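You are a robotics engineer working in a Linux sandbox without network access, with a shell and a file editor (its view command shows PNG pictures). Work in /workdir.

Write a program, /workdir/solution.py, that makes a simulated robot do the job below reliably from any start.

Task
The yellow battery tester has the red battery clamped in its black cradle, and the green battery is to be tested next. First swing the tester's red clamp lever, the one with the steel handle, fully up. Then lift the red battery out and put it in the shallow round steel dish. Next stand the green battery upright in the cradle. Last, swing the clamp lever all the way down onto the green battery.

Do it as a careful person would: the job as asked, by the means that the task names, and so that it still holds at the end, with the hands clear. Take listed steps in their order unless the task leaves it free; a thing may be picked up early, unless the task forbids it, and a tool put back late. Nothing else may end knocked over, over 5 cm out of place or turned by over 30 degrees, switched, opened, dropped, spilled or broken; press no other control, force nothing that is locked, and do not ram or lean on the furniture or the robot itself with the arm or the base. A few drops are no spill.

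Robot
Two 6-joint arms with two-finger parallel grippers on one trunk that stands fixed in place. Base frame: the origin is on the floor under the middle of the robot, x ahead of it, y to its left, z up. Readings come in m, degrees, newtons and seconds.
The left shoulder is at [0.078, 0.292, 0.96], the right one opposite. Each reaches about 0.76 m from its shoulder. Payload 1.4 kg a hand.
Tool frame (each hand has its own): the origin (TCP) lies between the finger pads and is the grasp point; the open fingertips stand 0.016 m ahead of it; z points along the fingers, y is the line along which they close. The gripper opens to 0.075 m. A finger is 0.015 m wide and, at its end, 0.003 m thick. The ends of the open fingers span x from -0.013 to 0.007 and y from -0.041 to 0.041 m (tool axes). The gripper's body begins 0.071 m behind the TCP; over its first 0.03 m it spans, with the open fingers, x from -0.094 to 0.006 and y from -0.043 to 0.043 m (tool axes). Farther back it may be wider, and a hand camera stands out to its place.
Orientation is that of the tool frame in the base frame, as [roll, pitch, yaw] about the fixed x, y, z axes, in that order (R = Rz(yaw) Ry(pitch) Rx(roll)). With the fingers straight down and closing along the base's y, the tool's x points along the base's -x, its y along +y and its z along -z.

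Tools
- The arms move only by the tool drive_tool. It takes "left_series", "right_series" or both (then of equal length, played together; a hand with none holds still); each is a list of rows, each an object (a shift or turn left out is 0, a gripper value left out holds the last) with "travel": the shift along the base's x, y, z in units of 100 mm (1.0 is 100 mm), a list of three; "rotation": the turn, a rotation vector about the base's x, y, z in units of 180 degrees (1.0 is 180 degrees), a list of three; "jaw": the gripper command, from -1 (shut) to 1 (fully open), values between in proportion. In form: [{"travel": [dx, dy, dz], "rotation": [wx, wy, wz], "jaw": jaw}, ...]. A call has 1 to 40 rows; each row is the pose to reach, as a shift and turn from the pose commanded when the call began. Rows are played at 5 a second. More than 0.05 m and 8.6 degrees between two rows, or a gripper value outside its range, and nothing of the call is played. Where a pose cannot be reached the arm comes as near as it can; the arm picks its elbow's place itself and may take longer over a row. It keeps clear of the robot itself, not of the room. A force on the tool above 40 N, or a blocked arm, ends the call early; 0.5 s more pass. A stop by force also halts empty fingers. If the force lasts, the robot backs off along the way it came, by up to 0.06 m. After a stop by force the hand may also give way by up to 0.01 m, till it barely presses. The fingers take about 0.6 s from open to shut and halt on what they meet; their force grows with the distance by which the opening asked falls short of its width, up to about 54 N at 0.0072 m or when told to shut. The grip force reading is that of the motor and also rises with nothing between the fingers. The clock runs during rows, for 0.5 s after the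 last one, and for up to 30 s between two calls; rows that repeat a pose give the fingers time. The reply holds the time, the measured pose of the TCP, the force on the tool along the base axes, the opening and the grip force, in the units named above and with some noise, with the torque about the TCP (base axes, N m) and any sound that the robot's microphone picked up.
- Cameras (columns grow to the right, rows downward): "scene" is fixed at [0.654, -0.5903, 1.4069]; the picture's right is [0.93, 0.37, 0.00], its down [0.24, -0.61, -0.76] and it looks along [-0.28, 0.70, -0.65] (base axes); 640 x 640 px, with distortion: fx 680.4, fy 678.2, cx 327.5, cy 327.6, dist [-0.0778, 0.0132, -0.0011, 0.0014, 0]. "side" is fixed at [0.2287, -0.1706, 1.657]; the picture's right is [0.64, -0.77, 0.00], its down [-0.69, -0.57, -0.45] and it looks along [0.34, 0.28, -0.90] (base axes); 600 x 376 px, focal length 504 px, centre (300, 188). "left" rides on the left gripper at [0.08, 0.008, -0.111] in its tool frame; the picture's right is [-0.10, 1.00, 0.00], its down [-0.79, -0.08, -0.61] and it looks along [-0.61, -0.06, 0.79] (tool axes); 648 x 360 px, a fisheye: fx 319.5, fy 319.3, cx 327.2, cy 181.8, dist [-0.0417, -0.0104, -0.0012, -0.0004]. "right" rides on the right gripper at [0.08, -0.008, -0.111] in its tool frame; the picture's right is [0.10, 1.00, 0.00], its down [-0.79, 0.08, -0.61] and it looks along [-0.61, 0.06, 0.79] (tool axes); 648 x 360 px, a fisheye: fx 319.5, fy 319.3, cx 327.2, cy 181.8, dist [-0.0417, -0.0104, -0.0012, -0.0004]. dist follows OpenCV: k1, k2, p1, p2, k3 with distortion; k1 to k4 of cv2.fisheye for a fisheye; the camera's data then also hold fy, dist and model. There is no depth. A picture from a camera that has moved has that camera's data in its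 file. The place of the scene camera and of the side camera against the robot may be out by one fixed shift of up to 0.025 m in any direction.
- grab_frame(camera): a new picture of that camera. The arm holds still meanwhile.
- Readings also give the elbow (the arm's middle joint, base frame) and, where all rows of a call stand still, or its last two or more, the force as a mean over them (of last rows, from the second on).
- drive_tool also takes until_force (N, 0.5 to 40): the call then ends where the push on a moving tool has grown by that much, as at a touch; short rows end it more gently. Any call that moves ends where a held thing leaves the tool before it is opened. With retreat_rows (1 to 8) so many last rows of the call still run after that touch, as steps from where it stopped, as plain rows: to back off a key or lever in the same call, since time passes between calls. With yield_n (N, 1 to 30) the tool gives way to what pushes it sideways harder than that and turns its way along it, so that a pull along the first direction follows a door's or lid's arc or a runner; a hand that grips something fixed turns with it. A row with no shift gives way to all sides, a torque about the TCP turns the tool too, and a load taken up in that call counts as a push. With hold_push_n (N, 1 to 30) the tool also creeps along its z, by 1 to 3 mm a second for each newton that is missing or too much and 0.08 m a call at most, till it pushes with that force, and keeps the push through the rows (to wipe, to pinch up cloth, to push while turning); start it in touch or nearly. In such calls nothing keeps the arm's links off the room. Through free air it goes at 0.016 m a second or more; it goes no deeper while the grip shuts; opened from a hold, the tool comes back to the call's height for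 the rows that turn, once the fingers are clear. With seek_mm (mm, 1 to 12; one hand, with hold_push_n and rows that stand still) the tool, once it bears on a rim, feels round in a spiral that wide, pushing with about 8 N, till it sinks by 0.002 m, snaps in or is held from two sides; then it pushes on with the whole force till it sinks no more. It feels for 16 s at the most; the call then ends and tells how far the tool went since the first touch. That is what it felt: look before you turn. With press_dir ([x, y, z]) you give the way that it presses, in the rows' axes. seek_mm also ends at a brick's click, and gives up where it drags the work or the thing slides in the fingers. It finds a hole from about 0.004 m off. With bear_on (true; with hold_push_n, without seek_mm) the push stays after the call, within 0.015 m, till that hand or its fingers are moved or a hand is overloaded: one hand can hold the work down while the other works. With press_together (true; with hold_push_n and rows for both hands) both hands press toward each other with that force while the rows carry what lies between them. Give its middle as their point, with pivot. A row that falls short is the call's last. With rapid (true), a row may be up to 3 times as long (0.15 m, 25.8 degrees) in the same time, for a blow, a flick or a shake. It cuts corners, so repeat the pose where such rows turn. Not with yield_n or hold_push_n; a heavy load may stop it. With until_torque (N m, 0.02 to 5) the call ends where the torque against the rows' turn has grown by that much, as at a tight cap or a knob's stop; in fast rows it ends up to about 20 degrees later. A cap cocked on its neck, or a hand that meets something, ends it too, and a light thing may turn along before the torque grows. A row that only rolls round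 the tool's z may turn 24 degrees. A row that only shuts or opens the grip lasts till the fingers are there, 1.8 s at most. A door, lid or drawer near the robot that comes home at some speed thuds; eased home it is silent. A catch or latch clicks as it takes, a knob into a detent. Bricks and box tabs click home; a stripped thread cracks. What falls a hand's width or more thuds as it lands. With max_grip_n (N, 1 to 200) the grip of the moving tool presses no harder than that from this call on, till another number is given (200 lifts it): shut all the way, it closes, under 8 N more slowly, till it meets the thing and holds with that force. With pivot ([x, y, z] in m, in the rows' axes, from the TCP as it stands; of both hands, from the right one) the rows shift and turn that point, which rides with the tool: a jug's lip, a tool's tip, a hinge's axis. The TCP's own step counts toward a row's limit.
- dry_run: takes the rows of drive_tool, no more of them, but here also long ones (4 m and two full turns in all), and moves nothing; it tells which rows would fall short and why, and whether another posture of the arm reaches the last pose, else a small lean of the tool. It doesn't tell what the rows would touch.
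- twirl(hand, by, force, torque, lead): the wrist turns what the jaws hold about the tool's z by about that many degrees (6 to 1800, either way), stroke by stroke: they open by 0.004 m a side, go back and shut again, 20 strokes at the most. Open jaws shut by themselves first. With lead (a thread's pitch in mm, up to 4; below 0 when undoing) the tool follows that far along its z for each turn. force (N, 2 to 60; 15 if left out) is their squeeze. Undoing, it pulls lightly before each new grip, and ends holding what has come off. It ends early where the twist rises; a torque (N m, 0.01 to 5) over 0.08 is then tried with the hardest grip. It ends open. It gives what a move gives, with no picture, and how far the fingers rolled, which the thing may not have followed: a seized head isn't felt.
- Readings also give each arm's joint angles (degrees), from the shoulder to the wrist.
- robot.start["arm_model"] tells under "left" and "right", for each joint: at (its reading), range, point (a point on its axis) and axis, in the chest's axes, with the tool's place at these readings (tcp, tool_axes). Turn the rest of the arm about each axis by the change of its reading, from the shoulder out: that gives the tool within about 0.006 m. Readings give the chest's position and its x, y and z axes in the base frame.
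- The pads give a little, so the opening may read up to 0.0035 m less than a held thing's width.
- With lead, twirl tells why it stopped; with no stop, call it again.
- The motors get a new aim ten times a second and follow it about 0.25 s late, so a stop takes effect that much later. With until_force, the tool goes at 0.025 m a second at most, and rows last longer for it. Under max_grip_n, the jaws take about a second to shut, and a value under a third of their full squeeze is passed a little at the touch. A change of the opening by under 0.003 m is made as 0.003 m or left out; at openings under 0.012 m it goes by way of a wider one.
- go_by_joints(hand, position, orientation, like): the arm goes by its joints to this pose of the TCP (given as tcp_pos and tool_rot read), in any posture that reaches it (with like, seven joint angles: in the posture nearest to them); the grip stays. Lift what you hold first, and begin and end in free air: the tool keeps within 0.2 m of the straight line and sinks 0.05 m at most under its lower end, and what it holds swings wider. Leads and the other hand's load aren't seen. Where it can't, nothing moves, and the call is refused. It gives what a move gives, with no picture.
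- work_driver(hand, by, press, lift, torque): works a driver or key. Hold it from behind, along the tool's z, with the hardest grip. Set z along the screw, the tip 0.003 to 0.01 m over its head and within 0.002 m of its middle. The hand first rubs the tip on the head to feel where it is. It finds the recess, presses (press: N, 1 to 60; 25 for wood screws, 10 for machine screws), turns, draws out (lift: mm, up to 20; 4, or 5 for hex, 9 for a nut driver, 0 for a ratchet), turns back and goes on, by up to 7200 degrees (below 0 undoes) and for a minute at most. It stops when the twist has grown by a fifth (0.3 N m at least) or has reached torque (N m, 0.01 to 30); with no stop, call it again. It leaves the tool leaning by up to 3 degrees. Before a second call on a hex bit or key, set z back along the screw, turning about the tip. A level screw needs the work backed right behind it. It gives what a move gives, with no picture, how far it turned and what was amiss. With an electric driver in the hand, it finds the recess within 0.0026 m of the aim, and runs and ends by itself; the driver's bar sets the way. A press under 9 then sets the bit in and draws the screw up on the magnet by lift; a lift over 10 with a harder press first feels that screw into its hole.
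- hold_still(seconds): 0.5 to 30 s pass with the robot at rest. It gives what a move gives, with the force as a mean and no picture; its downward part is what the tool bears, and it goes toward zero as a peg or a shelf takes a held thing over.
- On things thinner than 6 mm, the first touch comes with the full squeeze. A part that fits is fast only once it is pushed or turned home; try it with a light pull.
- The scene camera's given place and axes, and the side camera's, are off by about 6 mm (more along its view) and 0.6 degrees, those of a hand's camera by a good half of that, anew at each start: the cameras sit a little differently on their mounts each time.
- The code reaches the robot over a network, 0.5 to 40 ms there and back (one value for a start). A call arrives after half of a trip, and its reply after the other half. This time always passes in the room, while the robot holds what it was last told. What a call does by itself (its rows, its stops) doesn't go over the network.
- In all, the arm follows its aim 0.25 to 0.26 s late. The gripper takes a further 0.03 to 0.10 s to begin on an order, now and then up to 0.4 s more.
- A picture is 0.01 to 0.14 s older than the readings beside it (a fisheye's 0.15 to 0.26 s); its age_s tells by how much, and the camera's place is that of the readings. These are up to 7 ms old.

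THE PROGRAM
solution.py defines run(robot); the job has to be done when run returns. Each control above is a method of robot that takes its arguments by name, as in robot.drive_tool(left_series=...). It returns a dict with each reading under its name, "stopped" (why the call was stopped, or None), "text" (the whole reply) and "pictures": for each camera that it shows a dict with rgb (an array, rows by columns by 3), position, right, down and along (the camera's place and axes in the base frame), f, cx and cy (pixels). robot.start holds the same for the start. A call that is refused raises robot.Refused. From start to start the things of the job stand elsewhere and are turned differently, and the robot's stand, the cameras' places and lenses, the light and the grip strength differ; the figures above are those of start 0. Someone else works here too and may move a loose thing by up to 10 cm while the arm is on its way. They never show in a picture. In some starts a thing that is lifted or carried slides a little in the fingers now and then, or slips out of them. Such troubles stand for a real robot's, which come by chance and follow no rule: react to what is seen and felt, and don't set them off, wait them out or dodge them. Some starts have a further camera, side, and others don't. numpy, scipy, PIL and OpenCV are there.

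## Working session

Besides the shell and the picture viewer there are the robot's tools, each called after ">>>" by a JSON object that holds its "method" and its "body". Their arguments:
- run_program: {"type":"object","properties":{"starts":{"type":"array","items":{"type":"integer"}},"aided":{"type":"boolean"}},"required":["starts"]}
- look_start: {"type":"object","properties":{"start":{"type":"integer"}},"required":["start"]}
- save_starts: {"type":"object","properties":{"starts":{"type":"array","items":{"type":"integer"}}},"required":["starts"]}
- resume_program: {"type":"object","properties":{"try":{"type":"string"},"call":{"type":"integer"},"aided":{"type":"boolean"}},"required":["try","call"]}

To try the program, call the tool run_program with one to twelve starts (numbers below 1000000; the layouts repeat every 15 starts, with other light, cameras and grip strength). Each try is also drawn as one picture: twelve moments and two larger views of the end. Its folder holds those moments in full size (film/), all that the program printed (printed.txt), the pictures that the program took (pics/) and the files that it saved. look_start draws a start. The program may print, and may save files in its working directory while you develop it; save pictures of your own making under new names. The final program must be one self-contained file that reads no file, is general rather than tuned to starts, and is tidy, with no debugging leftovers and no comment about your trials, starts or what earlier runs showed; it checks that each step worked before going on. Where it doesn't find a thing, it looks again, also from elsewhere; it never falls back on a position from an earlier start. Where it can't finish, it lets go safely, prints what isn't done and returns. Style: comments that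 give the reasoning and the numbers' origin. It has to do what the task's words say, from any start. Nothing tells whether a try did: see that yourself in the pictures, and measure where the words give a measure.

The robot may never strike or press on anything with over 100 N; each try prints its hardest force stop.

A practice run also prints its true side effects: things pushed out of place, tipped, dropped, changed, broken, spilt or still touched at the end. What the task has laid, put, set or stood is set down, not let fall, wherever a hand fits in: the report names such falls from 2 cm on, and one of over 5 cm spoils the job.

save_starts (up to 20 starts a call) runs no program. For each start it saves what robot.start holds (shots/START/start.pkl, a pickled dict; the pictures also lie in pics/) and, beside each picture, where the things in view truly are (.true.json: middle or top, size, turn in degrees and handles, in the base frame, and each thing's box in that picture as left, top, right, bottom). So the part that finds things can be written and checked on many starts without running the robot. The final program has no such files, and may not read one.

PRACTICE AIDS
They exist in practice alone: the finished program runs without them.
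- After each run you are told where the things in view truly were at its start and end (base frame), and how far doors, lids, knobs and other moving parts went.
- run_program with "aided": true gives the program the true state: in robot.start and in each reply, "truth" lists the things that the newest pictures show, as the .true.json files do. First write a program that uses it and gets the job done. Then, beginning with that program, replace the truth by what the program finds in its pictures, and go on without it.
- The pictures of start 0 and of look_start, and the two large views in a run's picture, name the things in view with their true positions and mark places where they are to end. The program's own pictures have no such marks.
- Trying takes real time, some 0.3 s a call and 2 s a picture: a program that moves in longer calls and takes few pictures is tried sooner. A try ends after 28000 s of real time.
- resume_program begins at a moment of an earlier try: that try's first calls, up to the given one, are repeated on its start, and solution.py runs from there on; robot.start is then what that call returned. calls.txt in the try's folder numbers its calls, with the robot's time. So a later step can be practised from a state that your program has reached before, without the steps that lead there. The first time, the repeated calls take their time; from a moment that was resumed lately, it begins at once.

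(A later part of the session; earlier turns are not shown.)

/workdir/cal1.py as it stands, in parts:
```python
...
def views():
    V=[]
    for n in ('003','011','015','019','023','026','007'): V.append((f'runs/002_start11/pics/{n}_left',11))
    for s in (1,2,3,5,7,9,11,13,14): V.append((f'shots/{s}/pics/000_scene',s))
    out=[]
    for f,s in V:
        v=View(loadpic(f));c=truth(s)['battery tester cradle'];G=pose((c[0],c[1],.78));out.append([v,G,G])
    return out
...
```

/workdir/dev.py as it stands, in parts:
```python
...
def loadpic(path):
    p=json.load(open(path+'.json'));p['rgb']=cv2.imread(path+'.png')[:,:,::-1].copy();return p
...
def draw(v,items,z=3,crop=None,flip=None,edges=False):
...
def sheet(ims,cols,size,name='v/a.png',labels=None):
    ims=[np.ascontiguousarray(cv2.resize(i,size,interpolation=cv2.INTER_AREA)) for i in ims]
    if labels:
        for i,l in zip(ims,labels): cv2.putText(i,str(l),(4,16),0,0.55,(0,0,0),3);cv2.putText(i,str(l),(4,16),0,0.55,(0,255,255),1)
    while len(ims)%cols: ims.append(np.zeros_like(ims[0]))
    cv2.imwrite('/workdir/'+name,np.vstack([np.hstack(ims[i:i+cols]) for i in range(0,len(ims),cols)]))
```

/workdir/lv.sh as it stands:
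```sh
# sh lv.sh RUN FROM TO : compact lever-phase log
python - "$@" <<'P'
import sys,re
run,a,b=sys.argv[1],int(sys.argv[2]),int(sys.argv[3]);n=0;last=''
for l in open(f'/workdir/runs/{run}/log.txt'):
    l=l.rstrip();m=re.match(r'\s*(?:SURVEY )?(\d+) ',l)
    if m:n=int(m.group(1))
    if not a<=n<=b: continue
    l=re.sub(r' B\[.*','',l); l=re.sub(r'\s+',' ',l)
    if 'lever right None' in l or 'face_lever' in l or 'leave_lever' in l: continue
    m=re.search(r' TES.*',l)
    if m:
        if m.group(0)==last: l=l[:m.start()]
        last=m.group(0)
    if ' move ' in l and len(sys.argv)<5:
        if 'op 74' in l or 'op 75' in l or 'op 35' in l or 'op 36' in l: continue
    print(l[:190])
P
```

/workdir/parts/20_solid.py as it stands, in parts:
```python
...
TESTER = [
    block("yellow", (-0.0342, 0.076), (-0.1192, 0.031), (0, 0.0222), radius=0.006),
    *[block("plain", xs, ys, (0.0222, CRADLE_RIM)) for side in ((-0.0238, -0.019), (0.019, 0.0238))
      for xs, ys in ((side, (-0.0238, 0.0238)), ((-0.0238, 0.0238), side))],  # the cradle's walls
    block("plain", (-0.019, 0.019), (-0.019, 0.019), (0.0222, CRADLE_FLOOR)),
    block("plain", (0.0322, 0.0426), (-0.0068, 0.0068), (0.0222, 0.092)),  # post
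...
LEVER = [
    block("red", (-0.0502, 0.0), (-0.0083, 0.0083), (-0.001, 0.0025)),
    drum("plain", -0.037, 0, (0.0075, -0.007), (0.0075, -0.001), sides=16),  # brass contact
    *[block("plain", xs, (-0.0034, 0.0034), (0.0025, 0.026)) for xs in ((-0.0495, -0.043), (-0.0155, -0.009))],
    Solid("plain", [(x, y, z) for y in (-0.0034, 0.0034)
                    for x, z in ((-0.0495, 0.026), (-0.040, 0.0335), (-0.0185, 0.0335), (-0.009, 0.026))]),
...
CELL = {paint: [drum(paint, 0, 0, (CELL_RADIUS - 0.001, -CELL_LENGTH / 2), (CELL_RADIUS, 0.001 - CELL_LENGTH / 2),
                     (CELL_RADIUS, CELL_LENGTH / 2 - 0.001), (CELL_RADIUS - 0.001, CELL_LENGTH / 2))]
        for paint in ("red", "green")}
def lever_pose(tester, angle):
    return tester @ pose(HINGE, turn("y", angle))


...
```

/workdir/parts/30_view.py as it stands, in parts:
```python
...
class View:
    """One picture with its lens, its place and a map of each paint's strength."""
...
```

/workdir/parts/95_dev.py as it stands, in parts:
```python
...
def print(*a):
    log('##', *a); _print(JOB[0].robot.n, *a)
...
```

>>> {"method": "run_program", "body": {"starts": [0,13,19,29], "aided": true}}

```text
start 0: the program ran to its end; ended at 532 s after 282 calls; force stops 0; side effects: cell tester test was pressed out of turn; cell tester is still touched; cell tester test is still touched; cell tester arm is still touched; picture: runs/016_start0/film.png
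truly, at the start (base frame, m): battery tester contact arm middle [0.609, 0.074, 0.884], turned to 1.2 degrees (shut 0.0, open 100.0); torch battery middle [0.6, 0.074, 0.837], turned -90.0 degrees; steel parts dish middle [0.511, -0.183, 0.793], turned -167.0 degrees; torch battery middle [0.601, 0.168, 0.81], turned -99.0 degrees; battery tester cradle top [0.6, 0.074, 0.807], turned -90.0 degrees; battery tester test button middle [0.587, -0.01, 0.811], slid to -0.0 (shut 0.0, open 0.005); battery tester middle [0.621, 0.03, 0.826], turned -90.0 degrees
truly, at the end (base frame, m): battery tester contact arm middle [0.634, 0.083, 0.901], turned to 44.5 degrees (shut 0.0, open 100.0); torch battery middle [0.611, 0.086, 0.837], turned -97.0 degrees; steel parts dish middle [0.511, -0.183, 0.793], turned -167.0 degrees; torch battery middle [0.601, 0.168, 0.81], turned -99.0 degrees; battery tester cradle top [0.611, 0.086, 0.807], turned -97.0 degrees; battery tester test button middle [0.588, 0.004, 0.811], slid to -0.0 (shut 0.0, open 0.005); battery tester middle [0.626, 0.04, 0.826], turned -97.0 degrees; new spark plug middle [0.71, 0.238, 0.829], turned -90.0 degrees; dry ball bearing middle [0.65, -0.207, 0.787], turned -90.0 degrees; cylinder head middle [0.71, 0.283, 0.799], turned -90.0 degrees; old spark plug middle [0.71, 0.328, 0.829], turned -90.0 degrees; combination spanner middle [0.61, 0.395, 0.783], turned -90.0 degrees; bearing packer lid middle [0.746, -0.312, 0.827], turned to -0.0 degrees (shut 0.0, open 100.0); socket middle [0.73, 0.41, 0.797], turned -90.0 degrees; bearing packer middle [0.77, -0.357, 0.809], turned -90.0 degrees; brake disc middle [0.98, 0.19, 0.786], turned -90.0 degrees
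truly, parts that move: battery tester contact arm turns from 0 (shut) to 100 (open) degrees: 1.2 at the start, 1.1 to 47.4 on the way, 44.5 at the end; battery tester test button slides from 0 (shut) to 5 (open) mm: -0 at the start, -0 to 2.6 on the way, -0 at the end; bearing packer lid turns from 0 (shut) to 100 (open) degrees: -0 at the start, -0 to -0 on the way, -0 at the end; bearing packer lever turns from 0 (shut) to 14 (open) degrees: -0 at the start, -0 to -0 on the way, -0 at the end
4 Step: swing the lever up
11 Trouble: the right hand finds no clear way
15 Step: swing the lever up
69 Trouble: the left arm can't reach there
77 Step: swing the lever up
112 Trouble: the left arm can't reach there
119 Step: swing the lever up
135 Trouble: the left arm can't reach there
142 Step: swing the lever up
161 Trouble: the left arm can't reach there
168 Step: swing the lever up
187 Trouble: the left arm can't reach there
194 Step: swing the lever up
204 Trouble: the fingertips didn't come to rest on the tester
209 Step: swing the lever up
226 Trouble: the left arm can't reach there
234 Step: swing the lever up
256 Trouble: the left arm can't reach there
263 Step: swing the lever up
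282 Trouble: the left arm can't reach there

start 13: the program ran to its end; ended at 313 s after 196 calls; force stops 0; side effects: none; picture: runs/016_start13/film.png
truly, at the start (base frame, m): battery tester contact arm middle [0.609, 0.111, 0.884], turned to 1.2 degrees (shut 0.0, open 100.0); torch battery middle [0.599, 0.111, 0.837], turned -90.0 degrees; steel parts dish middle [0.51, -0.11, 0.793], turned -90.0 degrees; torch battery middle [0.6, 0.23, 0.81], turned -90.0 degrees; battery tester cradle top [0.599, 0.111, 0.807], turned -90.0 degrees; battery tester test button middle [0.587, 0.027, 0.811], slid to -0.0 (shut 0.0, open 0.005); battery tester middle [0.62, 0.067, 0.826], turned -90.0 degrees
truly, at the end (base frame, m): battery tester contact arm middle [0.616, 0.122, 0.884], turned to 1.2 degrees (shut 0.0, open 100.0); torch battery middle [0.513, -0.115, 0.814], turned -142.0 degrees; steel parts dish middle [0.51, -0.11, 0.793], turned -90.0 degrees; torch battery middle [0.609, 0.121, 0.837], turned -73.0 degrees; battery tester cradle top [0.607, 0.122, 0.807], turned -90.0 degrees; combination spanner middle [0.61, 0.432, 0.783], turned -90.0 degrees
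truly, parts that move: battery tester contact arm turns from 0 (shut) to 100 (open) degrees: 1.2 at the start, 1.1 to 100 on the way, 1.2 at the end; battery tester test button slides from 0 (shut) to 5 (open) mm: -0 at the start, -0 to -0 on the way, -0 at the end; bearing packer lid turns from 0 (shut) to 100 (open) degrees: -0 at the start, -0 to -0 on the way, -0 at the end; bearing packer lever turns from 0 (shut) to 14 (open) degrees: -0 at the start, -0 to -0 on the way, -0 at the end
4 Step: swing the lever up
47 Trouble: the lever isn't to be seen
52 Step: swing the lever up
92 Step: put the red battery in the dish
118 Step: stand the green battery in the cradle
148 Step: swing the lever down
196 Done.

start 19: the program ran to its end; ended at 59 s after 39 calls; force stops 0; side effects: cell tester is still touched; picture: runs/016_start19/film.png
truly, at the start (base frame, m): battery tester contact arm middle [0.509, 0.154, 0.884], turned to 1.2 degrees (shut 0.0, open 100.0); torch battery middle [0.499, 0.154, 0.837], turned -90.0 degrees; steel parts dish middle [0.313, -0.014, 0.793], turned 157.0 degrees; torch battery middle [0.466, 0.301, 0.81], turned -177.0 degrees; battery tester cradle top [0.5, 0.154, 0.807], turned -90.0 degrees; bearing packer lever middle [0.648, -0.332, 0.876], turned to -0.0 degrees (shut 0.0, open 14.0); dry ball bearing middle [0.55, -0.127, 0.787], turned -90.0 degrees; bearing packer lid middle [0.646, -0.232, 0.827], turned to -0.0 degrees (shut 0.0, open 100.0); sanding block middle [0.54, -0.53, 0.797], turned -90.0 degrees; bearing packer middle [0.67, -0.277, 0.809], turned -90.0 degrees; combination spanner middle [0.51, 0.475, 0.783], turned -90.0 degrees; polishing pad middle [0.65, -0.53, 0.794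]; new spark plug middle [0.61, 0.318, 0.829], turned -90.0 degrees; old spark plug middle [0.61, 0.408, 0.829], turned -90.0 degrees; battery tester test button middle [0.487, 0.07, 0.811], slid to -0.0 (shut 0.0, open 0.005); cylinder head middle [0.61, 0.363, 0.799], turned -90.0 degrees
truly, at the end (base frame, m): battery tester contact arm middle [0.54, 0.154, 0.904], turned to 75.0 degrees (shut 0.0, open 100.0); torch battery middle [0.501, 0.155, 0.837], turned -91.0 degrees; steel parts dish middle [0.313, -0.014, 0.793], turned 157.0 degrees; torch battery middle [0.466, 0.301, 0.81], turned -177.0 degrees; battery tester cradle top [0.501, 0.155, 0.807], turned -91.0 degrees; battery tester test button middle [0.488, 0.071, 0.811], slid to -0.0 (shut 0.0, open 0.005); battery tester middle [0.522, 0.111, 0.826], turned -91.0 degrees; dry ball bearing middle [0.55, -0.127, 0.787], turned -90.0 degrees; new spark plug middle [0.61, 0.318, 0.829], turned -90.0 degrees; cylinder head middle [0.61, 0.363, 0.799], turned -90.0 degrees; old spark plug middle [0.61, 0.408, 0.829], turned -90.0 degrees; bearing packer lid middle [0.646, -0.232, 0.827], turned to -0.0 degrees (shut 0.0, open 100.0); combination spanner middle [0.51, 0.475, 0.783], turned -90.0 degrees; bearing packer middle [0.67, -0.277, 0.809], turned -90.0 degrees; socket middle [0.63, 0.51, 0.797], turned -90.0 degrees; brake disc middle [0.88, 0.29, 0.786], turned -90.0 degrees
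truly, parts that move: battery tester contact arm turns from 0 (shut) to 100 (open) degrees: 1.2 at the start, 1.2 to 75.5 on the way, 75 at the end; bearing packer lever turns from 0 (shut) to 14 (open) degrees: -0 at the start, -0 to -0 on the way, -0 at the end; bearing packer lid turns from 0 (shut) to 100 (open) degrees: -0 at the start, -0 to -0 on the way, -0 at the end; battery tester test button slides from 0 (shut) to 5 (open) mm: -0 at the start, -0 to -0 on the way, -0 at the end
4 Step: swing the lever up
39 Trouble: the left arm can't reach there
39 Trouble: the left arm can't reach there
39 Trouble: the left arm can't reach there
39 Trouble: the left arm can't reach there
39 Trouble: the left arm can't reach there
39 Trouble: the left arm can't reach there
39 Trouble: the left arm can't reach there
39 Trouble: the left arm can't reach there
39 Trouble: the left arm can't reach there
39 Trouble: the left arm can't reach there

start 29: the program ran to its end; ended at 322 s after 179 calls; force stops 0; side effects: none; picture: runs/016_start29/film.png
truly, at the start (base frame, m): battery tester contact arm middle [0.609, 0.061, 0.884], turned to 1.2 degrees (shut 0.0, open 100.0); torch battery middle [0.599, 0.061, 0.837], turned -90.0 degrees; steel parts dish middle [0.51, -0.16, 0.793], turned -90.0 degrees; torch battery middle [0.6, 0.18, 0.81], turned -90.0 degrees; battery tester cradle top [0.599, 0.061, 0.807], turned -90.0 degrees; dry ball bearing middle [0.65, -0.22, 0.787], turned -90.0 degrees; battery tester test button middle [0.587, -0.023, 0.811], slid to -0.0 (shut 0.0, open 0.005); bearing packer lid middle [0.746, -0.325, 0.827], turned to -0.0 degrees (shut 0.0, open 100.0); bearing packer lever middle [0.748, -0.425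, 0.876], turned to -0.0 degrees (shut 0.0, open 14.0); sanding block middle [0.64, -0.58, 0.797], turned -90.0 degrees; bearing packer middle [0.77, -0.37, 0.809], turned -90.0 degrees; battery tester middle [0.62, 0.017, 0.826], turned -90.0 degrees
truly, at the end (base frame, m): battery tester contact arm middle [0.634, 0.072, 0.901], turned to 99.9 degrees (shut 0.0, open 100.0); torch battery middle [0.517, -0.16, 0.814], turned -73.0 degrees; steel parts dish middle [0.51, -0.16, 0.793], turned -90.0 degrees; torch battery middle [0.585, 0.068, 0.837], turned -82.0 degrees; battery tester cradle top [0.583, 0.068, 0.807], turned -85.0 degrees; battery tester middle [0.607, 0.026, 0.826], turned -85.0 degrees; battery tester test button middle [0.578, -0.017, 0.811], slid to -0.0 (shut 0.0, open 0.005); new spark plug middle [0.71, 0.225, 0.829], turned -90.0 degrees; cylinder head middle [0.71, 0.27, 0.799], turned -90.0 degrees; old spark plug middle [0.71, 0.315, 0.829], turned -90.0 degrees; dry ball bearing middle [0.65, -0.22, 0.787], turned -90.0 degrees; combination spanner middle [0.61, 0.382, 0.783], turned -90.0 degrees; socket middle [0.73, 0.46, 0.797], turned -90.0 degrees; bearing packer lid middle [0.746, -0.325, 0.827], turned to -0.0 degrees (shut 0.0, open 100.0); brake disc middle [0.98, 0.24, 0.786], turned -90.0 degrees
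truly, parts that move: battery tester contact arm turns from 0 (shut) to 100 (open) degrees: 1.2 at the start, 1.2 to 100 on the way, 99.9 at the end; battery tester test button slides from 0 (shut) to 5 (open) mm: -0 at the start, -0 to -0 on the way, -0 at the end; bearing packer lid turns from 0 (shut) to 100 (open) degrees: -0 at the start, -0 to -0 on the way, -0 at the end; bearing packer lever turns from 0 (shut) to 14 (open) degrees: -0 at the start, -0 to -0 on the way, -0 at the end
4 Step: swing the lever up
73 Step: put the red battery in the dish
109 Step: stand the green battery in the cradle
135 Step: swing the lever down
139 Trouble: the left arm can't reach there
141 Step: swing the lever down
145 Trouble: the left arm can't reach there
147 Step: swing the lever down
151 Trouble: the left arm can't reach there
153 Step: swing the lever down
157 Trouble: the left arm can't reach there
159 Step: swing the lever down
164 Trouble: the left arm can't reach there
166 Step: swing the lever down
172 Trouble: the left arm can't reach there
175 Step: swing the lever down
179 Trouble: the left arm can't reach there
```

```bash
cd /workdir && sh lv.sh 016_start0 11 78 a | cut -c1-175
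```

```text
 11 right loc tester sh 0.96 n 214 d [ 6.4 -1.3 -3.8] [ 0.1 -0.1 2.3] LEV 1.2
## Trouble: the right hand finds no clear way
 > withdraw []
 12 t28 l move [-344.3 341.3 248.1] err [-0.9 1.8 -1.9] [ 0.4 0.1 -0. ] F [-2. -2. -2.] My 0.00 op 75.1 str
 13 t33 r move [-341.9 -500. 249.4] err [-1.8 0.4 -0.6] [-0.1 0.4 0.3] F [-0. 1. -3.] My -0.02 op 75.1 str
 14 scene loc tester sh 0.98 n 259 d [-0. -0. 0.] [-0. 0. 0.] LEV 1.2
 14 lever scene [0.11, 0.87] LEV 1.2
 14 scene loc red sh 0.98 n 40 d [-0.2 -0.1 -0. ] [ 0. -0.1 -0. ]
 14 scene loc green sh 0.00 n 0 d [0. 0. 0.] [ 0. -0. 0.]
 find_cells scene green [(array([ 1.3, 103.4, 22.5]), np.float64(1.0), np.float64(0.58))]
 14 scene loc green sh 0.86 n 18 d [ 1.1 -0.4 -0.7] [-0. 0.1 -0. ]
 15 side loc green sh 0.00 n 0 d [0. 0. 0.] [0. 0. 0.]
 find_cells side green [(array([ 1.3, 96.7, 27.4]), np.float64(1.0), np.float64(0.86))]
 15 side loc green sh 1.00 n 39 d [ 0.1 0.1 -0.2] [ 0.3 -0.1 0. ]
 15 dish scene [ -87.5 -259.9 0. ] 0.71
SURVEY 15 tester [592. 79. 780.] -0.2 lev 0.1 {'red': (array([-0.2, -0.1, 56.1]), 0), 'green': (array([ 0.6, 96. , 29.1]), 1)} dish [ -87.5 -259.9 0. ] cpu 7
## Step: swing the lever up
 16 t39 l move [-74.4 -0.4 152.6] err [ 0.6 -0.4 -2.4] [-0.1 0. 0.1] F [-0. 0. 2.] My 0.07 op 75.1 str
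 17 left loc tester sh 0.89 n 248 d [-0.2 -1.2 -0.2] [ 0.2 -0.2 -0.1] LEV 1.2
 17 lever left [1.61, 0.88] LEV 1.2
 > hold_tester []
 18 t46 r move [ -34.4 -139.1 131.5] err [-0.9 0.9 5.8] [ 0. -0.5 -0.2] F [ 4. -0. 2.] My 0.10 op 75.1 str
 19 right loc tester sh 0.94 n 215 d [-2.1 -0.6 -3.1] [-0.5 0.4 0. ] LEV 1.2
 20 t48 r move [ -23. -115.1 67. ] err [-1.7 -1.1 -1. ] [ 0.1 0.3 -0.1] F [-8. -4. 0.] My 0.03 op 0.0 str
 21 right loc tester sh 0.89 n 238 d [1.2 2. 1.2] [-0. -0.1 -0.2] LEV 1.2
 22 t49 r move [ -22.7 -115.7 43.3] err [-1.5 -1.7 -2.7] [-0.2 0.6 0.2] F [-1. -1. 2.] My 0.08 op 0.0 str
 23 t50 r move [ -21.3 -114.4 43. ] err [-0.1 -0.4 -3. ] [-0.3 0.1 -0.2] F [ 8. 2. -1.] My 0.07 op 0.0 str
 24 right loc tester sh 0.79 n 172 d [0.6 4.2 0.1] [ 0.2 -0.4 0.2] LEV 1.2
 25 t52 r move [ -20.2 -115.1 39.4] err [ 1. -1.1 3.4] [ 0.1 -0. -0.1] F [-5. -2. 2.] My 0.03 op 0.0 str [ 0.2 0.3 0.3 -0.4 0. 0. ]
 26 t55 r move [ -13.6 -111.5 35.9] err [ 7.6 2.5 -2.1] [ 0.1 -2.3 -0.1] F [ 0. -0. 12.] My -0.03 op 0.0 str [ 0.7 5. 2.8 5.4 2.5 -0. ]
 > stroke [16.0]
 > take_lever []
 27 t58 l move [-49.9 1.4 121.6] err [-0.8 1.4 -1.7] [0.1 0.4 0.3] F [0. 0. 2.] My 0.07 op 30.9 str
 28 left loc tester sh 0.88 n 85 d [ 6. -2.7 -6.1] [ 0.7 1.8 -0.8] LEV 1.2
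 29 t60 l move [-29.8 -2.5 123. ] err [ 1.7 -2.5 3.6] [-0.1 -0.3 -0.2] F [-3. 2. 1.] My -0.08 op 30.9 str
 30 t61 l move [-31.1 -0.6 121.1] err [ 0.4 -0.6 1.7] [-0.1 -0.2 0. ] F [-0. -0. 2.] My 0.05 op 30.9 str
 31 left loc tester sh 0.83 n 107 d [ 0.4 2.8 -1.5] [ 0. -0.6 0.3] LEV 1.2
 32 t63 l move [ -9.2 -0.2 115.6] err [ 0.7 -0.3 0.6] [-0.2 -0. -0. ] F [-3. 1. 3.] My 0.08 op 30.9 str
 33 grip 7.1 F 54.2
 34 t66 l move [ -7.8 3.5 119.1] err [-5.6 3.3 -7.4] [1.1 1.4 0.5] F [-9. 4. -1.] My -0.43 op 7.1 str [-0.1 0. -0.5 -0.2 -0.7 0. ]
 35 t67 l move [ -7.9 3.8 119.1] err [-0.1 0.3 -0. ] [ 0. -0.1 -0. ] F [-5. 3. -1.] My -0.37 op 7.1 str
 37 t70 l move [-44.7 3.7 133.4] err [-1.4 0.7 -4.2] [0.2 0.3 0.2] F [ 4. -2. -1.] My 0.00 op 33.3 str
 38 t72 l move [-77.2 0.5 154.7] err [-2.2 0.5 -0.3] [0.2 0.2 0.2] F [-5. 2. 0.] My -0.01 op 74.8 str
 39 left loc tester sh 0.85 n 228 d [-0.3 5.8 8.2] [-0.1 -1.2 -1. ] LEV 1.2
 39 lever left [1.72, 0.93] LEV 1.2
 > work_catch [1]
 40 t77 l move [-18.9 70.8 173.9] err [1.1 0.8 3.9] [ 0.1 -0.4 -0. ] F [ 2. -0. 2.] My 0.04 op 74.8 str
 41 left loc tester sh 0.88 n 152 d [-10.5 -21.8 4.9] [-4.3 3.3 -0.6] LEV 1.2
 > take_lever []
 42 t80 l move [ -5.5 35.2 120.4] err [ 0.6 -1.1 0.2] [ 0.3 -0.1 0.2] F [-1. 1. 2.] My 0.01 op 63.9 str
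 43 left loc tester sh 0.61 n 87 d [ 0.6 -1.7 0.9] [-2.3 -0. 0.9] LEV 1.2
 44 t82 l move [ 0.4 21.3 113.3] err [-0.1 1.3 -3.2] [0.2 0.3 0.3] F [-3. 0. 2.] My 0.01 op 63.9 str
 45 t83 l move [ 0.3 19.4 116. ] err [-0.2 -0.6 -0.5] [-0.2 -0.1 -0.1] F [ 2. 0. -2.] My -0.01 op 63.9 str
 46 left loc tester sh 0.57 n 88 d [-1.3 -2.8 0.2] [-2.1 0.2 0.4] LEV 1.2
 47 t85 l move [ 7.2 0.5 109.9] err [-1.3 0.5 -2. ] [ 0.2 0.2 -0.3] F [-5. 1. 2.] My 0.04 op 63.9 str
 48 t86 l move [ 9.6 -0.2 113.2] err [ 1.1 -0.3 1.3] [-0.1 -0.1 0.3] F [-0. 2. -0.] My -0.02 op 63.9 str
 49 grip 38.1 F 53.6
 50 t88 l move [ 10.1 0.1 113.6] err [-0.1 0.6 -0.3] [-0.1 0.1 0.2] F [-0. -0. -1.] My -0.18 op 38.1 str [ 0. -0.1 -0.3 1. -0.2 1. ]
 51 t89 l move [ 10.6 0.6 113.6] err [ 0.3 0.5 -0.2] [ 0. -0. 0.] F [-3. -0. 0.] My -0.32 op 37.7 str [ 0. -0.2 -0. 0.9 -0.3 1.5]
 52 t90 l move [ 11.4 1.2 114. ] err [0.6 0.6 0.2] [-0.1 0.1 0.3] F [-4. 0. 1.] My -0.42 op 37.7 str [ 0. -0.2 -0.2 1.6 -0.7 2. ]
 53 t91 l move [ 11.9 1.5 114.1] err [ 0.3 0.3 -0.1] [-0. -0. 0.1] F [-6. 0. -0.] My -0.47 op 37.7 str [ 0. -0.3 -0.1 1.7 -0.7 2.5]
 54 t92 l move [ 12.6 2. 114.4] err [0.5 0.5 0.1] [0.1 0.3 0.3] F [-3. 0. -0.] My -0.50 op 37.4 str [ 0. -0.3 -0.1 1.7 -1. 3. ]
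 55 t93 l move [ 13. 1.9 115.2] err [ 0.2 -0.1 0.6] [0. 0.5 0.1] F [-4. -0. -0.] My -0.45 op 37.4 str [ 0. -0.4 -0.1 1.9 -0.9 3.4]
 56 t94 l move [ 13.6 2.2 117.1] err [0.4 0.3 1.7] [-0.7 2.7 1.2] F [ 1. -1. -0.] My 0.06 op 37.1 str [ 0. -0.4 -0.1 2.3 -1.6 1.5]
 57 t95 l move [ 14.7 2.6 118.8] err [0.9 0.4 1.5] [-0.7 2.7 1.5] F [ 2. -2. -0.] My -0.20 op 36.7 str [ 0. -0.4 -0.1 2.6 -2. 1.8]
 58 t96 l move [ 16.1 2.8 120.9] err [1.2 0.2 1.9] [-0.7 3.1 1.5] F [ 0. -2. -0.] My -0.25 op 36.4 str [ 0. -0.6 0. 2.6 -2.2 2.4]
 59 t97 l move [ 16.8 2.7 120.7] err [ 0.7 -0.1 -0.2] [ 0.1 -0.3 0.1] F [-4. -0. 2.] My 0.01 op 36.4 str
 61 t100 l move [ 0.6 38.9 132.2] err [0.5 1.1 0.8] [ 0.1 -0.1 -0.1] F [ 5. -0. -1.] My 0.07 op 62.6 str
 62 t104 l move [-73.7 -0.6 153.9] err [ 1.3 -0.6 -1.1] [ 0.1 -0.1 -0. ] F [-2. 2. -1.] My -0.01 op 75.1 str
 63 left loc tester sh 0.56 n 121 d [-10.5 14.9 -6.2] [ 4.5 0.3 -4.6] LEV 13.0
 63 lever left [16.12, 0.7] LEV 13.0
 > stroke [103.0]
 > take_lever []
 64 t108 l move [-41.7 -0.7 132.8] err [ 0.2 -0.7 -0.5] [-0. 0.2 -0. ] F [1. 0. 2.] My 0.04 op 30.6 str
 65 left loc tester sh 0.60 n 62 d [ 11.2 -11.9 -3.6] [-2. 4.2 -0.2] LEV 13.0
 66 t110 l move [-23.9 -0.6 131.4] err [ 0.3 -0.6 1.7] [-0.1 -0.2 0.1] F [-4. 1. 2.] My -0.03 op 30.6 str
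 67 left loc tester sh 0.55 n 68 d [-1.6 0.9 0.7] [-0. 0.9 0.6] LEV 12.9
 68 t112 l move [ -2.6 -0.3 125.7] err [ 0.1 -0.3 0.7] [ 0.1 -0.1 -0.1] F [-4. 2. 1.] My -0.06 op 30.6 str
 69 grip 7.1 F 54.1
## Trouble: the left arm can't reach there
 > withdraw []
 71 t117 l move [-41.7 0.4 144.8] err [-0.2 0.5 -0.9] [ 0.2 -0. 0.2] F [ 4. -2. -1.] My 0.06 op 33.3 str
 72 t120 r move [ -15.6 -110.1 39.5] err [-2. 1.4 3.6] [0.2 0.6 0.3] F [-4. -1. 1.] My -0.10 op 0.0 str
 73 t122 r move [ -27.7 -136.7 74.7] err [ 0.8 -0.4 -4.1] [-0.2 0.1 0.1] F [ 5. 2. -1.] My -0.04 op 0.0 str
 74 t127 l move [-344.9 340.5 246.6] err [-1.5 0.8 -3.4] [0.3 0.3 0.2] F [-2. -4. -2.] My -0.05 op 33.3 str
 75 t133 r move [-337.9 -499.1 248. ] err [ 2.2 1.2 -2. ] [ 0.4 0.1 -0.1] F [-1. 3. -2.] My -0.09 op 0.0 str
 76 scene loc tester sh 0.99 n 243 d [ 7.4 5.6 -0. ] [-0. 0. -4.] LEV 12.8
 76 lever scene [12.27, 0.84] LEV 12.8
 76 scene loc red sh 0.98 n 41 d [-0.2 -0.2 -0.3] [ 0. -0.1 -0. ]
 76 scene loc green sh 0.00 n 0 d [0. 0. 0.] [0. 0. 0.]
 find_cells scene green []
 76 scene loc green sh 0.71 n 10 d [ 0.5 -0.3 -0.3] [0. 0. 0.]
 77 side loc green sh 0.00 n 0 d [0. 0. 0.] [0. 0. 0.]
 find_cells side green [(array([-12.3, 90.4, 27.4]), np.float64(1.0), np.float64(0.87))]
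 77 side loc green sh 1.00 n 39 d [ 0.1 0.1 -0.2] [ 0.3 -0.1 0. ]
 77 dish scene [ -76.1 -271.5 0. ] 0.71
SURVEY 77 tester [599.4 84.6 780. ] -4.2 lev 12.3 {'red': (array([-0.2, -0.2, 55.8]), 0), 'green': (array([-13. , 89.7, 29.1]), 1)} dish [ -76.1 -271.5 0. ] cpu 16
## Step: swing the lever up
 78 t139 l move [-76.4 3.2 152.9] err [-1.1 3.3 -2.1] [ 0.3 0.3 -0. ] F [-3. 2. 0.] My 0.08 op 75.1 str
```

View /workdir/runs/016_start0/film.png

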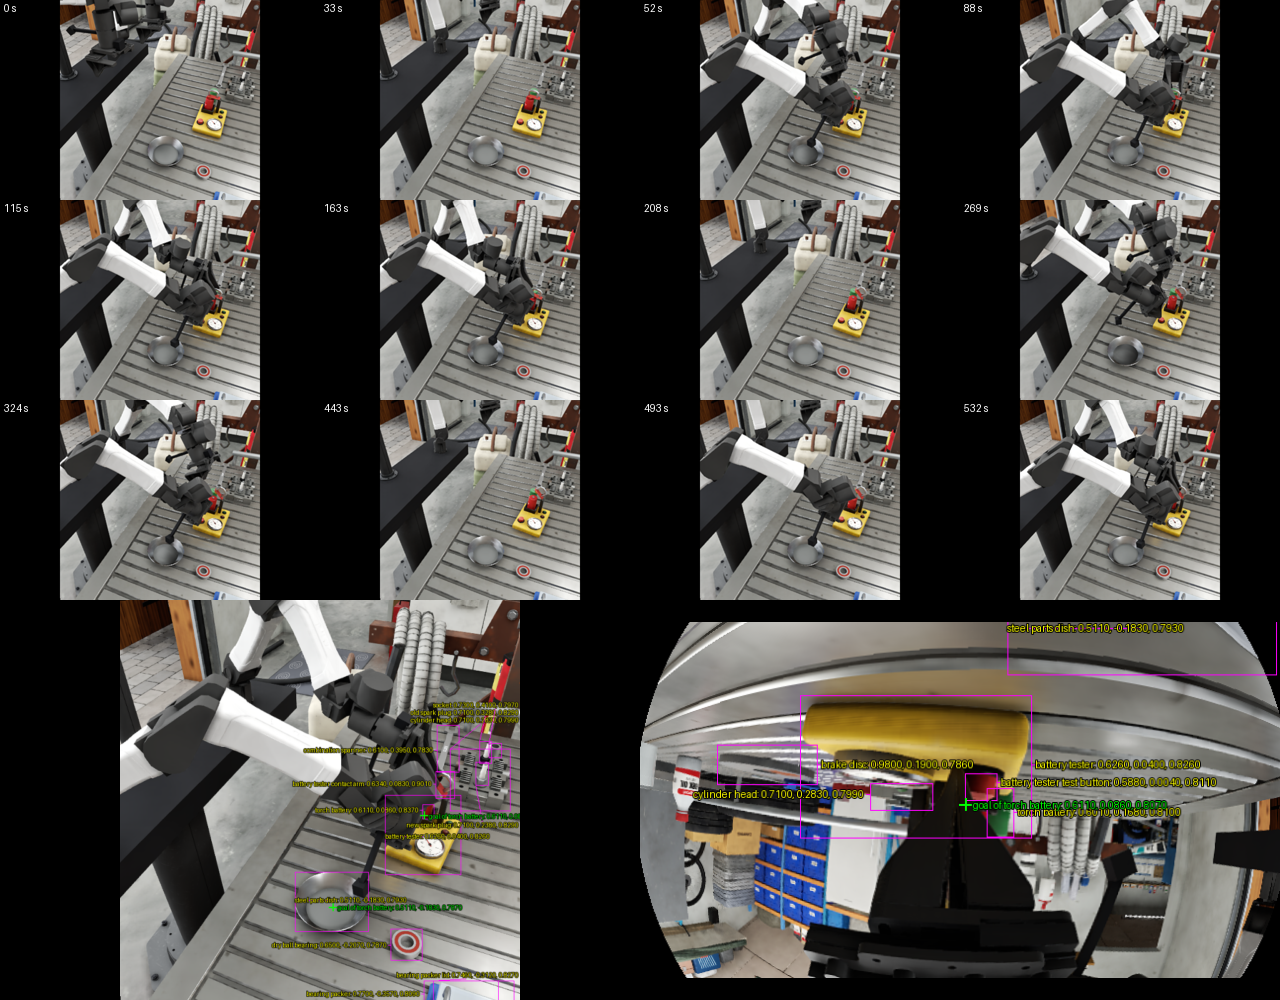

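```bash
cd /workdir && sh lv.sh 016_start19 20 39 a | cut -c1-165 | head -32; sh lv.sh 016_start29 135 147 a | cut -c1-165 | grep -v "scene\|find_cells"; sh lv.sh 016_start13 148 196 | cut -c1-165 | grep -v "find_cells"; python - <<'E'
import pickle
for r,ns in (('016_start19',(37,38,39)),('016_start0',(68,)),('016_start29',(136,138))):
    st,calls=pickle.load(open(f'/workdir/runs/{r}/calls.pkl','rb'))
    for n,k,o in calls:
        if n in ns: print(r,n,o['left_joint angles'],o['left_tool_rot'])
E
```

```text
 20 left loc tester sh 0.82 n 93 d [ 2.3 -3.8 -3.3] [-0.1 -0.3 -1.1] LEV 1.2
 21 t32 l move [-30.1 0.6 124.2] err [0.9 0.6 2.1] [ 0.1 0. -0.1] F [-2. 1. 1.] My 0.08 op 31.2 str
 22 left loc tester sh 0.86 n 108 d [-0.7 0.9 -0.2] [-0. 1.6 0.3] LEV 1.2
 23 t34 l move [-10.1 0.1 113.5] err [-0. 0.1 -1.8] [-0.1 -0.1 0.1] F [-3. 1. 0.] My 0.00 op 31.2 str
 24 grip 6.9 F 58.3
 25 t37 l move [ -4.7 0.5 124.7] err [-0.7 0.6 0.3] [0.4 0.1 0.1] F [-3. 0. -1.] My -0.13 op 6.9 str [-0.1 0.1 0. 0. -0.3 0.1]
 26 t38 l move [ -4.7 0.6 124.8] err [-0. 0.1 0.1] [-0. -0. -0.] F [-3. 2. 0.] My -0.10 op 6.9 str
 28 t41 l move [-40.7 1.4 142.8] err [-2.4 0.8 -3.6] [0.3 0.3 0.1] F [ 3. -2. -1.] My -0.06 op 32.9 str
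 29 t43 l move [-77.6 1.8 155.1] err [-2.6 1.8 0.1] [0.4 0.4 0.1] F [-4. 1. -2.] My -0.05 op 74.5 str
 30 left loc tester sh 0.91 n 242 d [-0.5 4.1 4.8] [ 0.5 -1.3 0.3] LEV 15.5
 30 lever left [14.79, 0.88] LEV 15.5
 > stroke [103.0]
 > take_lever []
 31 t46 l move [-41.4 0.4 134.1] err [1.2 0.4 1.6] [-0.2 -0.6 0.4] F [-0. -1. 1.] My 0.01 op 30.9 str
 32 left loc tester sh 0.73 n 70 d [ 3.7 -4.2 -3.4] [ 0. 0. -0.6] LEV 15.5
 33 t48 l move [-24.5 0.1 130.9] err [0.5 0.1 2.2] [-0.1 -0.4 0.1] F [-4. 1. 1.] My -0.06 op 30.9 str
 34 left loc tester sh 0.70 n 81 d [-1.4 0.6 -0.8] [-0.6 1. 0.4] LEV 15.4
 35 t50 l move [ -3.4 -0.4 124.8] err [ 0.1 -0.4 0.7] [ 0.1 -0.1 -0.3] F [-3. 0. 0.] My -0.07 op 30.9 str
 36 grip 7.0 F 57.6
 37 t57 l move [ 27.6 2.3 135.8] err [-13.6 2.5 -8.4] [ 1.5 3.7 -0.6] F [12. -3. 4.] My 0.11 op 7.0 str [-0.3 0. -0.2 -1.7 -0.3 0. ]
 38 t58 l move [ 37.1 -0.7 149.2] err [ 9.5 -3. 13.4] [-0.9 -3.1 0. ] F [ 9. -3. 5.] My 0.09 op 7.0 str
## Trouble: the left arm can't reach there
 > withdraw []
## Trouble: the left arm can't reach there
 > withdraw []
## Trouble: the left arm can't reach there
 > withdraw []
## Trouble: the left arm can't reach there
 > withdraw []
## Trouble: the left arm can't reach there
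 > withdraw []
## Trouble: the left arm can't reach there
SURVEY 135 tester [590.2 63. 780. ] 5.1 lev 98.8 {'red': (array([ -84.5, -223.1, 33.1]), 1), 'green': (array([ 1. , 0.2, 55.6]), 0)} dish [ -89. -222.9 0. ] cpu 30
## Step: swing the lever down
 136 t221 l move [-78. 3.5 154. ] err [-3.3 3.2 -1. ] [0.3 0.6 0.2] F [-2. 2. -0.] My 0.07 op 75.0 str
 137 left loc tester sh 0.88 n 239 d [-1.8 -2.8 -1.7] [-0.1 0.3 -0.3] LEV 99.9
 137 lever left [101.08, 0.94] LEV 99.9
 > stroke [25]
 > take_lever []
 138 t224 l move [ 18.6 -1.5 179.2] err [ 1.7 -1.3 6.3] [-0.2 -1.2 0. ] F [-14. 6. -4.] My -0.11 op 40.9 str
 139 left loc tester sh 0.82 n 237 d [23.7 -6.7 29.4] [-1.2 -3.6 0.1] LEV 99.9
## Trouble: the left arm can't reach there
 > withdraw []
 140 t229 l move [-304.5 387.8 253.8] err [2.4 2.1 3.8] [-0.7 0.2 -0.1] F [-2. -3. -3.] My 0.00 op 40.9 str
SURVEY 141 tester [590.2 63. 780. ] 5.1 lev 98.8 {'red': (array([ -84.5, -223.1, 33.1]), 2), 'green': (array([ 1. , 0.1, 55.5]), 0)} dish [ -89. -222.9 0. ] cpu 35
## Step: swing the lever down
 142 t237 l move [-73.5 -1.3 158.4] err [ 1.6 -1.2 3.4] [-0.5 -0.8 0.3] F [ 2. -1. 1.] My 0.04 op 75.0 str
 143 left loc tester sh 0.73 n 113 d [-25.8 6.8 -31.5] [ 0.9 3.1 -0. ] LEV 99.9
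 143 lever left [102.66, 0.89] LEV 99.9
 > stroke [25]
 > take_lever []
 144 t239 l move [ 20.2 0.2 180.1] err [2. 0.4 7.6] [-0.4 -1.4 0.4] F [-13. 7. -3.] My -0.07 op 40.9 str
 145 left loc tester sh 0.81 n 208 d [21.2 -5.1 25.1] [-0.7 -2.8 -0.1] LEV 99.9
## Trouble: the left arm can't reach there
 > withdraw []
 146 t244 l move [-305.6 386. 254.6] err [1.4 0.1 4.6] [-0.3 0.3 0.1] F [-1. -2. -2.] My -0.02 op 40.9 str
SURVEY 147 tester [590.2 63. 780. ] 5.1 lev 98.8 {'red': (array([ -84.5, -223.1, 33.1]), 2), 'green': (array([ 0.9, 0.1, 55.5]), 0)} dish [ -89. -222.9 0. ] cpu 40
## Step: swing the lever down
 148 scene loc tester sh 0.97 n 241 d [ 1.4 0. -0. ] [-0. -0. -0.3] LEV 100.0
 148 lever scene [99.02, 0.97] LEV 100.0
 148 scene loc red sh 0.00 n 0 d [0. 0. 0.] [0. 0. 0.]
 148 scene loc red sh 0.90 n 70 d [ 0.1 0.2 -0.2] [ 0.5 0.1 -0. ]
 148 scene loc green sh 1.00 n 56 d [ 1.8 -0.4 0.2] [ 0.1 -0. 0. ]
 148 dish scene [ -92.2 -228.2 0. ] 0.62
SURVEY 148 tester [608.4 121.2 780. ] 1.0 lev 99.0 {'red': (array([ -88.8, -229.5, 33.1]), 1), 'green': (array([ 1.8, -0.4, 56.3]), 0)} dish [ -92.2 -228.2 0. ] cpu 
## Step: swing the lever down
 150 left loc tester sh 0.87 n 216 d [ 0.8 -2.1 -3.1] [ 0.2 0. -0.8] LEV 100.0
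 150 lever left [99.69, 0.97] LEV 100.0
 > stroke [25]
 > take_lever []
 151 t247 l move [ 15.9 1.8 171.1] err [-0.1 1.8 -2. ] [-0. -0.1 0.1] F [-14. 4. -3.] My -0.09 op 41.0 str
 152 left loc tester sh 0.79 n 163 d [7.4 0.3 8.1] [-0.1 -1.5 0.6] LEV 100.0
 153 t249 l move [ 23.8 2.3 151.8] err [-2.8 2.3 -6.7] [0.4 0.8 0.1] F [-12. 4. -3.] My -0.01 op 41.0 str
 154 t250 l move [ 25.5 -1.5 152.8] err [-1. -1.5 -5.7] [ 0.1 0.5 -0.3] F [-11. 5. -2.] My -0.06 op 41.0 str
 155 t251 l move [ 27.8 1. 170.1] err [ 1.2 1.1 11.6] [-0.3 -1.1 0.3] F [ 9. -4. 2.] My 0.06 op 41.0 str
 156 t252 l move [ 28.4 -2.9 149.4] err [ 1.9 -2.8 -9.1] [ 0.1 0.5 -0.2] F [-7. 2. -2.] My -0.10 op 41.0 str
 157 t253 l move [ 25.5 2. 152. ] err [-1.1 2. -6.5] [ 0.3 0.6 -0.1] F [ 9. -5. 3.] My 0.07 op 41.0 str
 158 left loc tester sh 0.81 n 154 d [-7.5 3.7 -5.9] [0.7 1.1 0.2] LEV 100.0
 159 t255 l move [ 39.1 -0.2 139.4] err [-0.4 -0.2 -1.3] [-0.1 0. 0. ] F [-4. 0. -1.] My 0.00 op 41.0 str
 160 grip 17.5 F 55.9
 161 t260 l move [ 11.9 0.6 129.2] err [-0.3 1.2 0.9] [-0.1 0.1 -0.1] F [1. 1. 2.] My 0.12 op 17.5 str [ 0.2 0.3 0. -0.2 0.3 -0.1]
 162 t261 l move [ 12. 0.8 129.4] err [0.1 0.2 0.2] [0. 0. 0.1] F [-1. 1. 2.] My 0.07 op 17.5 str
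 164 t264 l move [-27. 1.5 139.3] err [-0.2 0.7 0.3] [-0.3 0.4 0. ] F [ 2. 0. -1.] My 0.08 op 43.3 str
 166 left loc tester sh 0.86 n 235 d [ 5.1 -0.6 -3.6] [-0.4 0.8 -0.6] LEV 59.9
 166 lever left [58.41, 0.96] LEV 59.9
 > stroke [25]
 > take_lever []
 167 t269 l move [-16.1 0.2 166.6] err [1.5 0.2 1.9] [-0.4 -0.7 0.2] F [-12. 4. -3.] My -0.07 op 41.0 str
 168 left loc tester sh 0.82 n 165 d [ 3.9 -0.1 2.9] [ 0.1 -0.8 0.3] LEV 59.9
 169 t270 l move [ -3.1 1. 152.5] err [2.4 1.1 1.1] [-0.2 -0.4 0.4] F [-7. 2. -0.] My 0.00 op 41.0 str
 170 left loc tester sh 0.81 n 158 d [-1.6 1.8 -0.6] [0. 0.1 0.1] LEV 59.9
 171 t273 l move [ 10.2 1.4 135.3] err [1. 1.4 0.3] [-0.3 -0.3 0.2] F [-6. 2. -1.] My 0.03 op 41.0 str
 172 grip 17.1 F 55.9
 173 t277 l move [ -8.6 0.5 120.3] err [-1.7 0.1 4. ] [-0.4 -1. -0.2] F [0. 1. 3.] My 0.03 op 17.1 str [0. 0.5 0. 1.1 0.1 0. ]
 174 t278 l move [ -8.5 1.5 121. ] err [0.1 1. 0.7] [-0. -0.1 0.1] F [ 4. -2. 0.] My 0.04 op 17.1 str
 176 t282 l move [-51.9 4.3 124.2] err [-4.7 2.1 -6.2] [ 0.2 0.8 -0.3] F [ 4. -0. -2.] My 0.09 op 42.9 str
 178 left loc tester sh 0.88 n 240 d [ 1.5 -0.3 -1.4] [-0.3 0.2 -1.1] LEV 25.4
 178 lever left [25.38, 0.74] LEV 25.4
 > stroke [-1.8]
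 > take_lever []
 179 t286 l move [-31.7 3.6 151.3] err [-4.5 3.6 -8. ] [0.6 0.9 0.3] F [-5. 2. -0.] My -0.01 op 31.5 str
 180 t288 l move [-30. -2.1 157. ] err [-2.7 -2.1 -2.3] [ 0.1 0.6 -0.5] F [ 3. -1. 1.] My 0.09 op 31.5 str
 181 left loc tester sh 0.83 n 152 d [-0.1 -3. 2.8] [ 0.2 -0.4 0.3] LEV 25.4
 182 t290 l move [-14.4 1.9 145.2] err [-0.6 1.9 -2. ] [-0.1 -0. 0. ] F [-6. 2. 0.] My 0.04 op 31.5 str
 183 left loc tester sh 0.87 n 152 d [ 0.3 3.3 -0.4] [-0.1 -0.1 0.2] LEV 25.4
 184 t291 l move [ 1.5 1.1 130.2] err [-1. 1.1 -2.3] [0.2 0.3 0.1] F [-5. 1. 0.] My 0.04 op 31.5 str
 185 t292 l move [ 3.2 -1.7 133.8] err [ 0.7 -1.6 1.3] [-0.2 -0.4 -0.2] F [ 0. -0. -2.] My -0.01 op 31.5 str
 186 t293 l move [ 3.2 1.7 132.1] err [ 0.7 1.8 -0.4] [ 0.2 -0.2 0.4] F [-4. 2. 0.] My 0.04 op 31.5 str
 187 grip 6.8 F 56.2
 188 t297 l move [ -7.2 -0.4 123.1] err [-0.4 -1.7 3. ] [-0.1 -0.9 -0.2] F [ 4. -1. -1.] My 0.08 op 6.8 str [0. 0. 0. 0.5 0. 0. ]
 189 t300 l move [-10.9 0.5 114.4] err [-0.3 -0.9 2.1] [-0.4 -0.7 -0.5] F [ 1. 1. 10.] My 0.12 op 6.8 str [-0.2 2.8 1.6 8.1 0.1 -0. ]
 190 t302 l move [-11.3 -0. 117.8] err [-0.4 -0.5 3.4] [-0.2 -1. 0. ] F [-3. 2. 2.] My 0.10 op 6.8 str
 192 t305 l move [-52.3 1.5 123.4] err [-2.5 0.9 -4.2] [ 0.2 0.9 -0.3] F [ 4. -2. -1.] My 0.05 op 33.1 str
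 194 left loc tester sh 0.88 n 243 d [ 1.7 0.5 -3. ] [-0. 0.5 -0.7] LEV 1.2
 194 lever left [1.59, 0.86] LEV 1.2
 > withdraw []
 196 scene loc tester sh 0.95 n 227 d [10.5 6.6 -0. ] [-0. -0. -1.2] LEV 1.2
 196 lever scene [1.04, 0.85] LEV 1.2
 196 scene loc red sh 0.05 n 1 d [ 0. -0. -0.] [0. 0. 0.]
 196 scene loc red sh 0.91 n 71 d [-0. 0.1 -0.1] [ 0.1 0. -0. ]
 196 scene loc green sh 0.95 n 38 d [ 1.5 -0.2 0.3] [-0. -0.2 0. ]
 196 dish scene [ -97.8 -236.7 0. ] 0.62
SURVEY 196 tester [618.9 127.8 780. ] -0.3 lev 1.0 {'red': (array([ -94.5, -238. , 33.1]), 1), 'green': (array([ 1.5, -0.2, 56.4]), 0)} dish [ -97.8 -236.7 0. ] cpu 
## Done.
016_start19 37 [17.0, 61.0, 0.0, 28.2, 79.9, 96.1, 14.7] [176.9, 12.1, 177.9]
016_start19 38 [17.0, 61.0, 0.0, 25.2, 79.7, 96.1, 14.7] [177.7, 15.2, 178.1]
016_start19 39 [17.0, 60.3, 0.0, 27.0, 79.0, 96.1, 14.7] [177.6, 14.7, 178.1]
016_start0 68 [27.1, 41.8, 0.0, 101.4, -36.5, 113.3, 4.9] [173.1, 74.6, 169.9]
016_start29 136 [32.5, 31.3, 0.0, 77.4, 38.5, 110.2, 32.9] [-176.4, 37.7, -172.4]
016_start29 138 [26.9, 55.9, 0.0, 30.8, 56.3, 107.4, 27.1] [-175.4, 40.1, -172.3]
```

```bash
cd /workdir && ls runs/016_start29/pics | grep -E "^(13[6-9]|14[0-5])" ; cat > ov.py <<'E'
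# python ov.py RUN call... : pictures with the fitted (and guessed) things drawn in
from dev import *
run=sys.argv[1];V=pickle.load(open(f'runs/{run}/views.pkl','rb'));ims=[];lab=[]
for a in sys.argv[2:]:
    n,_,ang=a.partition(':');n=int(n)
    vs=[v for v in V if v[0]==n];cam=vs[0][1]
    p=loadpic(f'runs/{run}/pics/{n:03d}_{cam}');v=View(p,cam);print(n,p.get('age_s'))
    im=None
    for _,_,T,what,F,G in vs[:1]:
        v.T=T
        it=[(TESTER,F)]+([(LEVER,lever_pose(F,float(ang)))] if ang else []) if what=='tester' else [(CELL[what],F)]
        im=draw(v,it,2)
    ims.append(im);lab.append(n)
sheet(ims,2,(800,int(800*ims[0].shape[0]/ims[0].shape[1])),labels=lab)
E
python ov.py 016_start29 137:100 139:100 143:100 145:100; python - <<'E'
import pickle,numpy as np
st,calls=pickle.load(open(f'/workdir/runs/016_start29/calls.pkl','rb'))
for n,k,o in calls:
    if n in (138,): print([(np.round(np.array(r['travel'])*100,1).tolist(),np.round(np.array(r['rotation'])*180,1).tolist()) for r in k['left_series']],o['text'][:900])
import json;print(json.load(open('/workdir/runs/016_start29/pics/139_left.json')))
E
```

```text
137_left.json
137_left.png
139_left.json
139_left.png
141_left.json
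141_left.png
137 0.178
139 0.165
[([22.1, 2.1, 6.1], [0.1, -0.0, -0.0]), ([45.6, 2.9, 10.0], [-0.0, -0.3, -0.2]), ([69.0, 3.7, 13.9], [-0.1, -0.6, -0.3]), ([92.2, 4.6, 17.7], [-0.2, -0.9, -0.5]), ([92.2, 4.6, 17.7], [-0.2, -0.9, -0.5])] time: 223.8
left_tcp_pos: [0.6015, 0.0588, 0.9671]
left_tool_rot: [-175.4, 40.1, -172.3]
left_ft_force: [-13.7, 6.4, -4.3]
left_ft_torque: [-0.05, -0.11, 0.03]
left_opening: 0.0409
left_grip_force: 0.2
left_joint angles: [26.9, 55.9, 0.0, 30.8, 56.3, 107.4, 27.1]
left_elbow: [0.273, 0.1919, 1.1079]
right_tcp_pos: [0.2494, -0.4188, 1.0244]
right_tool_rot: [-179.7, 13.7, 164.9]
right_ft_force: [-1.5, 1.8, -0.1]
right_ft_torque: [0.03, -0.03, 0.02]
right_opening: 0.0563
right_grip_force: 0.1
right_joint angles: [-31.7, -12.5, 0.0, 104.7, 74.7, 86.4, -16.2]
right_elbow: [0.0279, -0.2799, 1.218]
left joints allow a turn about the tool's z of: [20.0, -90.0]
chest position: [0.0001, -0.0002, 0.96]
chest axes: [[1.0, 0.0, 0.0], [0.0, 1.0, 0.0], [0.0, 0.0, 1.0]]
{'position': [0.4558, 0.216, 0.883], 'right': [0.2908, 0.9556, 0.0475], 'down': [0.1501, -0.0946, 0.9841], 'along': [0.945, -0.2791, -0.171], 'f': 319.5, 'cx': 327.2, 'cy': 181.8, 'fy': 319.3, 'dist': [-0.0417, -0.0104, -0.0012, -0.0004], 'model': 'fisheye', 'age_s': 0.165}Traceback (most recent call last):
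  File "/workdir/ov.py", line 7, in <module>
    p=loadpic(f'runs/{run}/pics/{n:03d}_{cam}');v=View(p,cam);print(n,p.get('age_s'))
  File "/workdir/dev.py", line 5, in loadpic
    p=json.load(open(path+'.json'));p['rgb']=cv2.imread(path+'.png')[:,:,::-1].copy();return p
                ~~~~^^^^^^^^^^^^^^
FileNotFoundError: [Errno 2] No such file or directory: 'runs/016_start29/pics/143_left.json'
```

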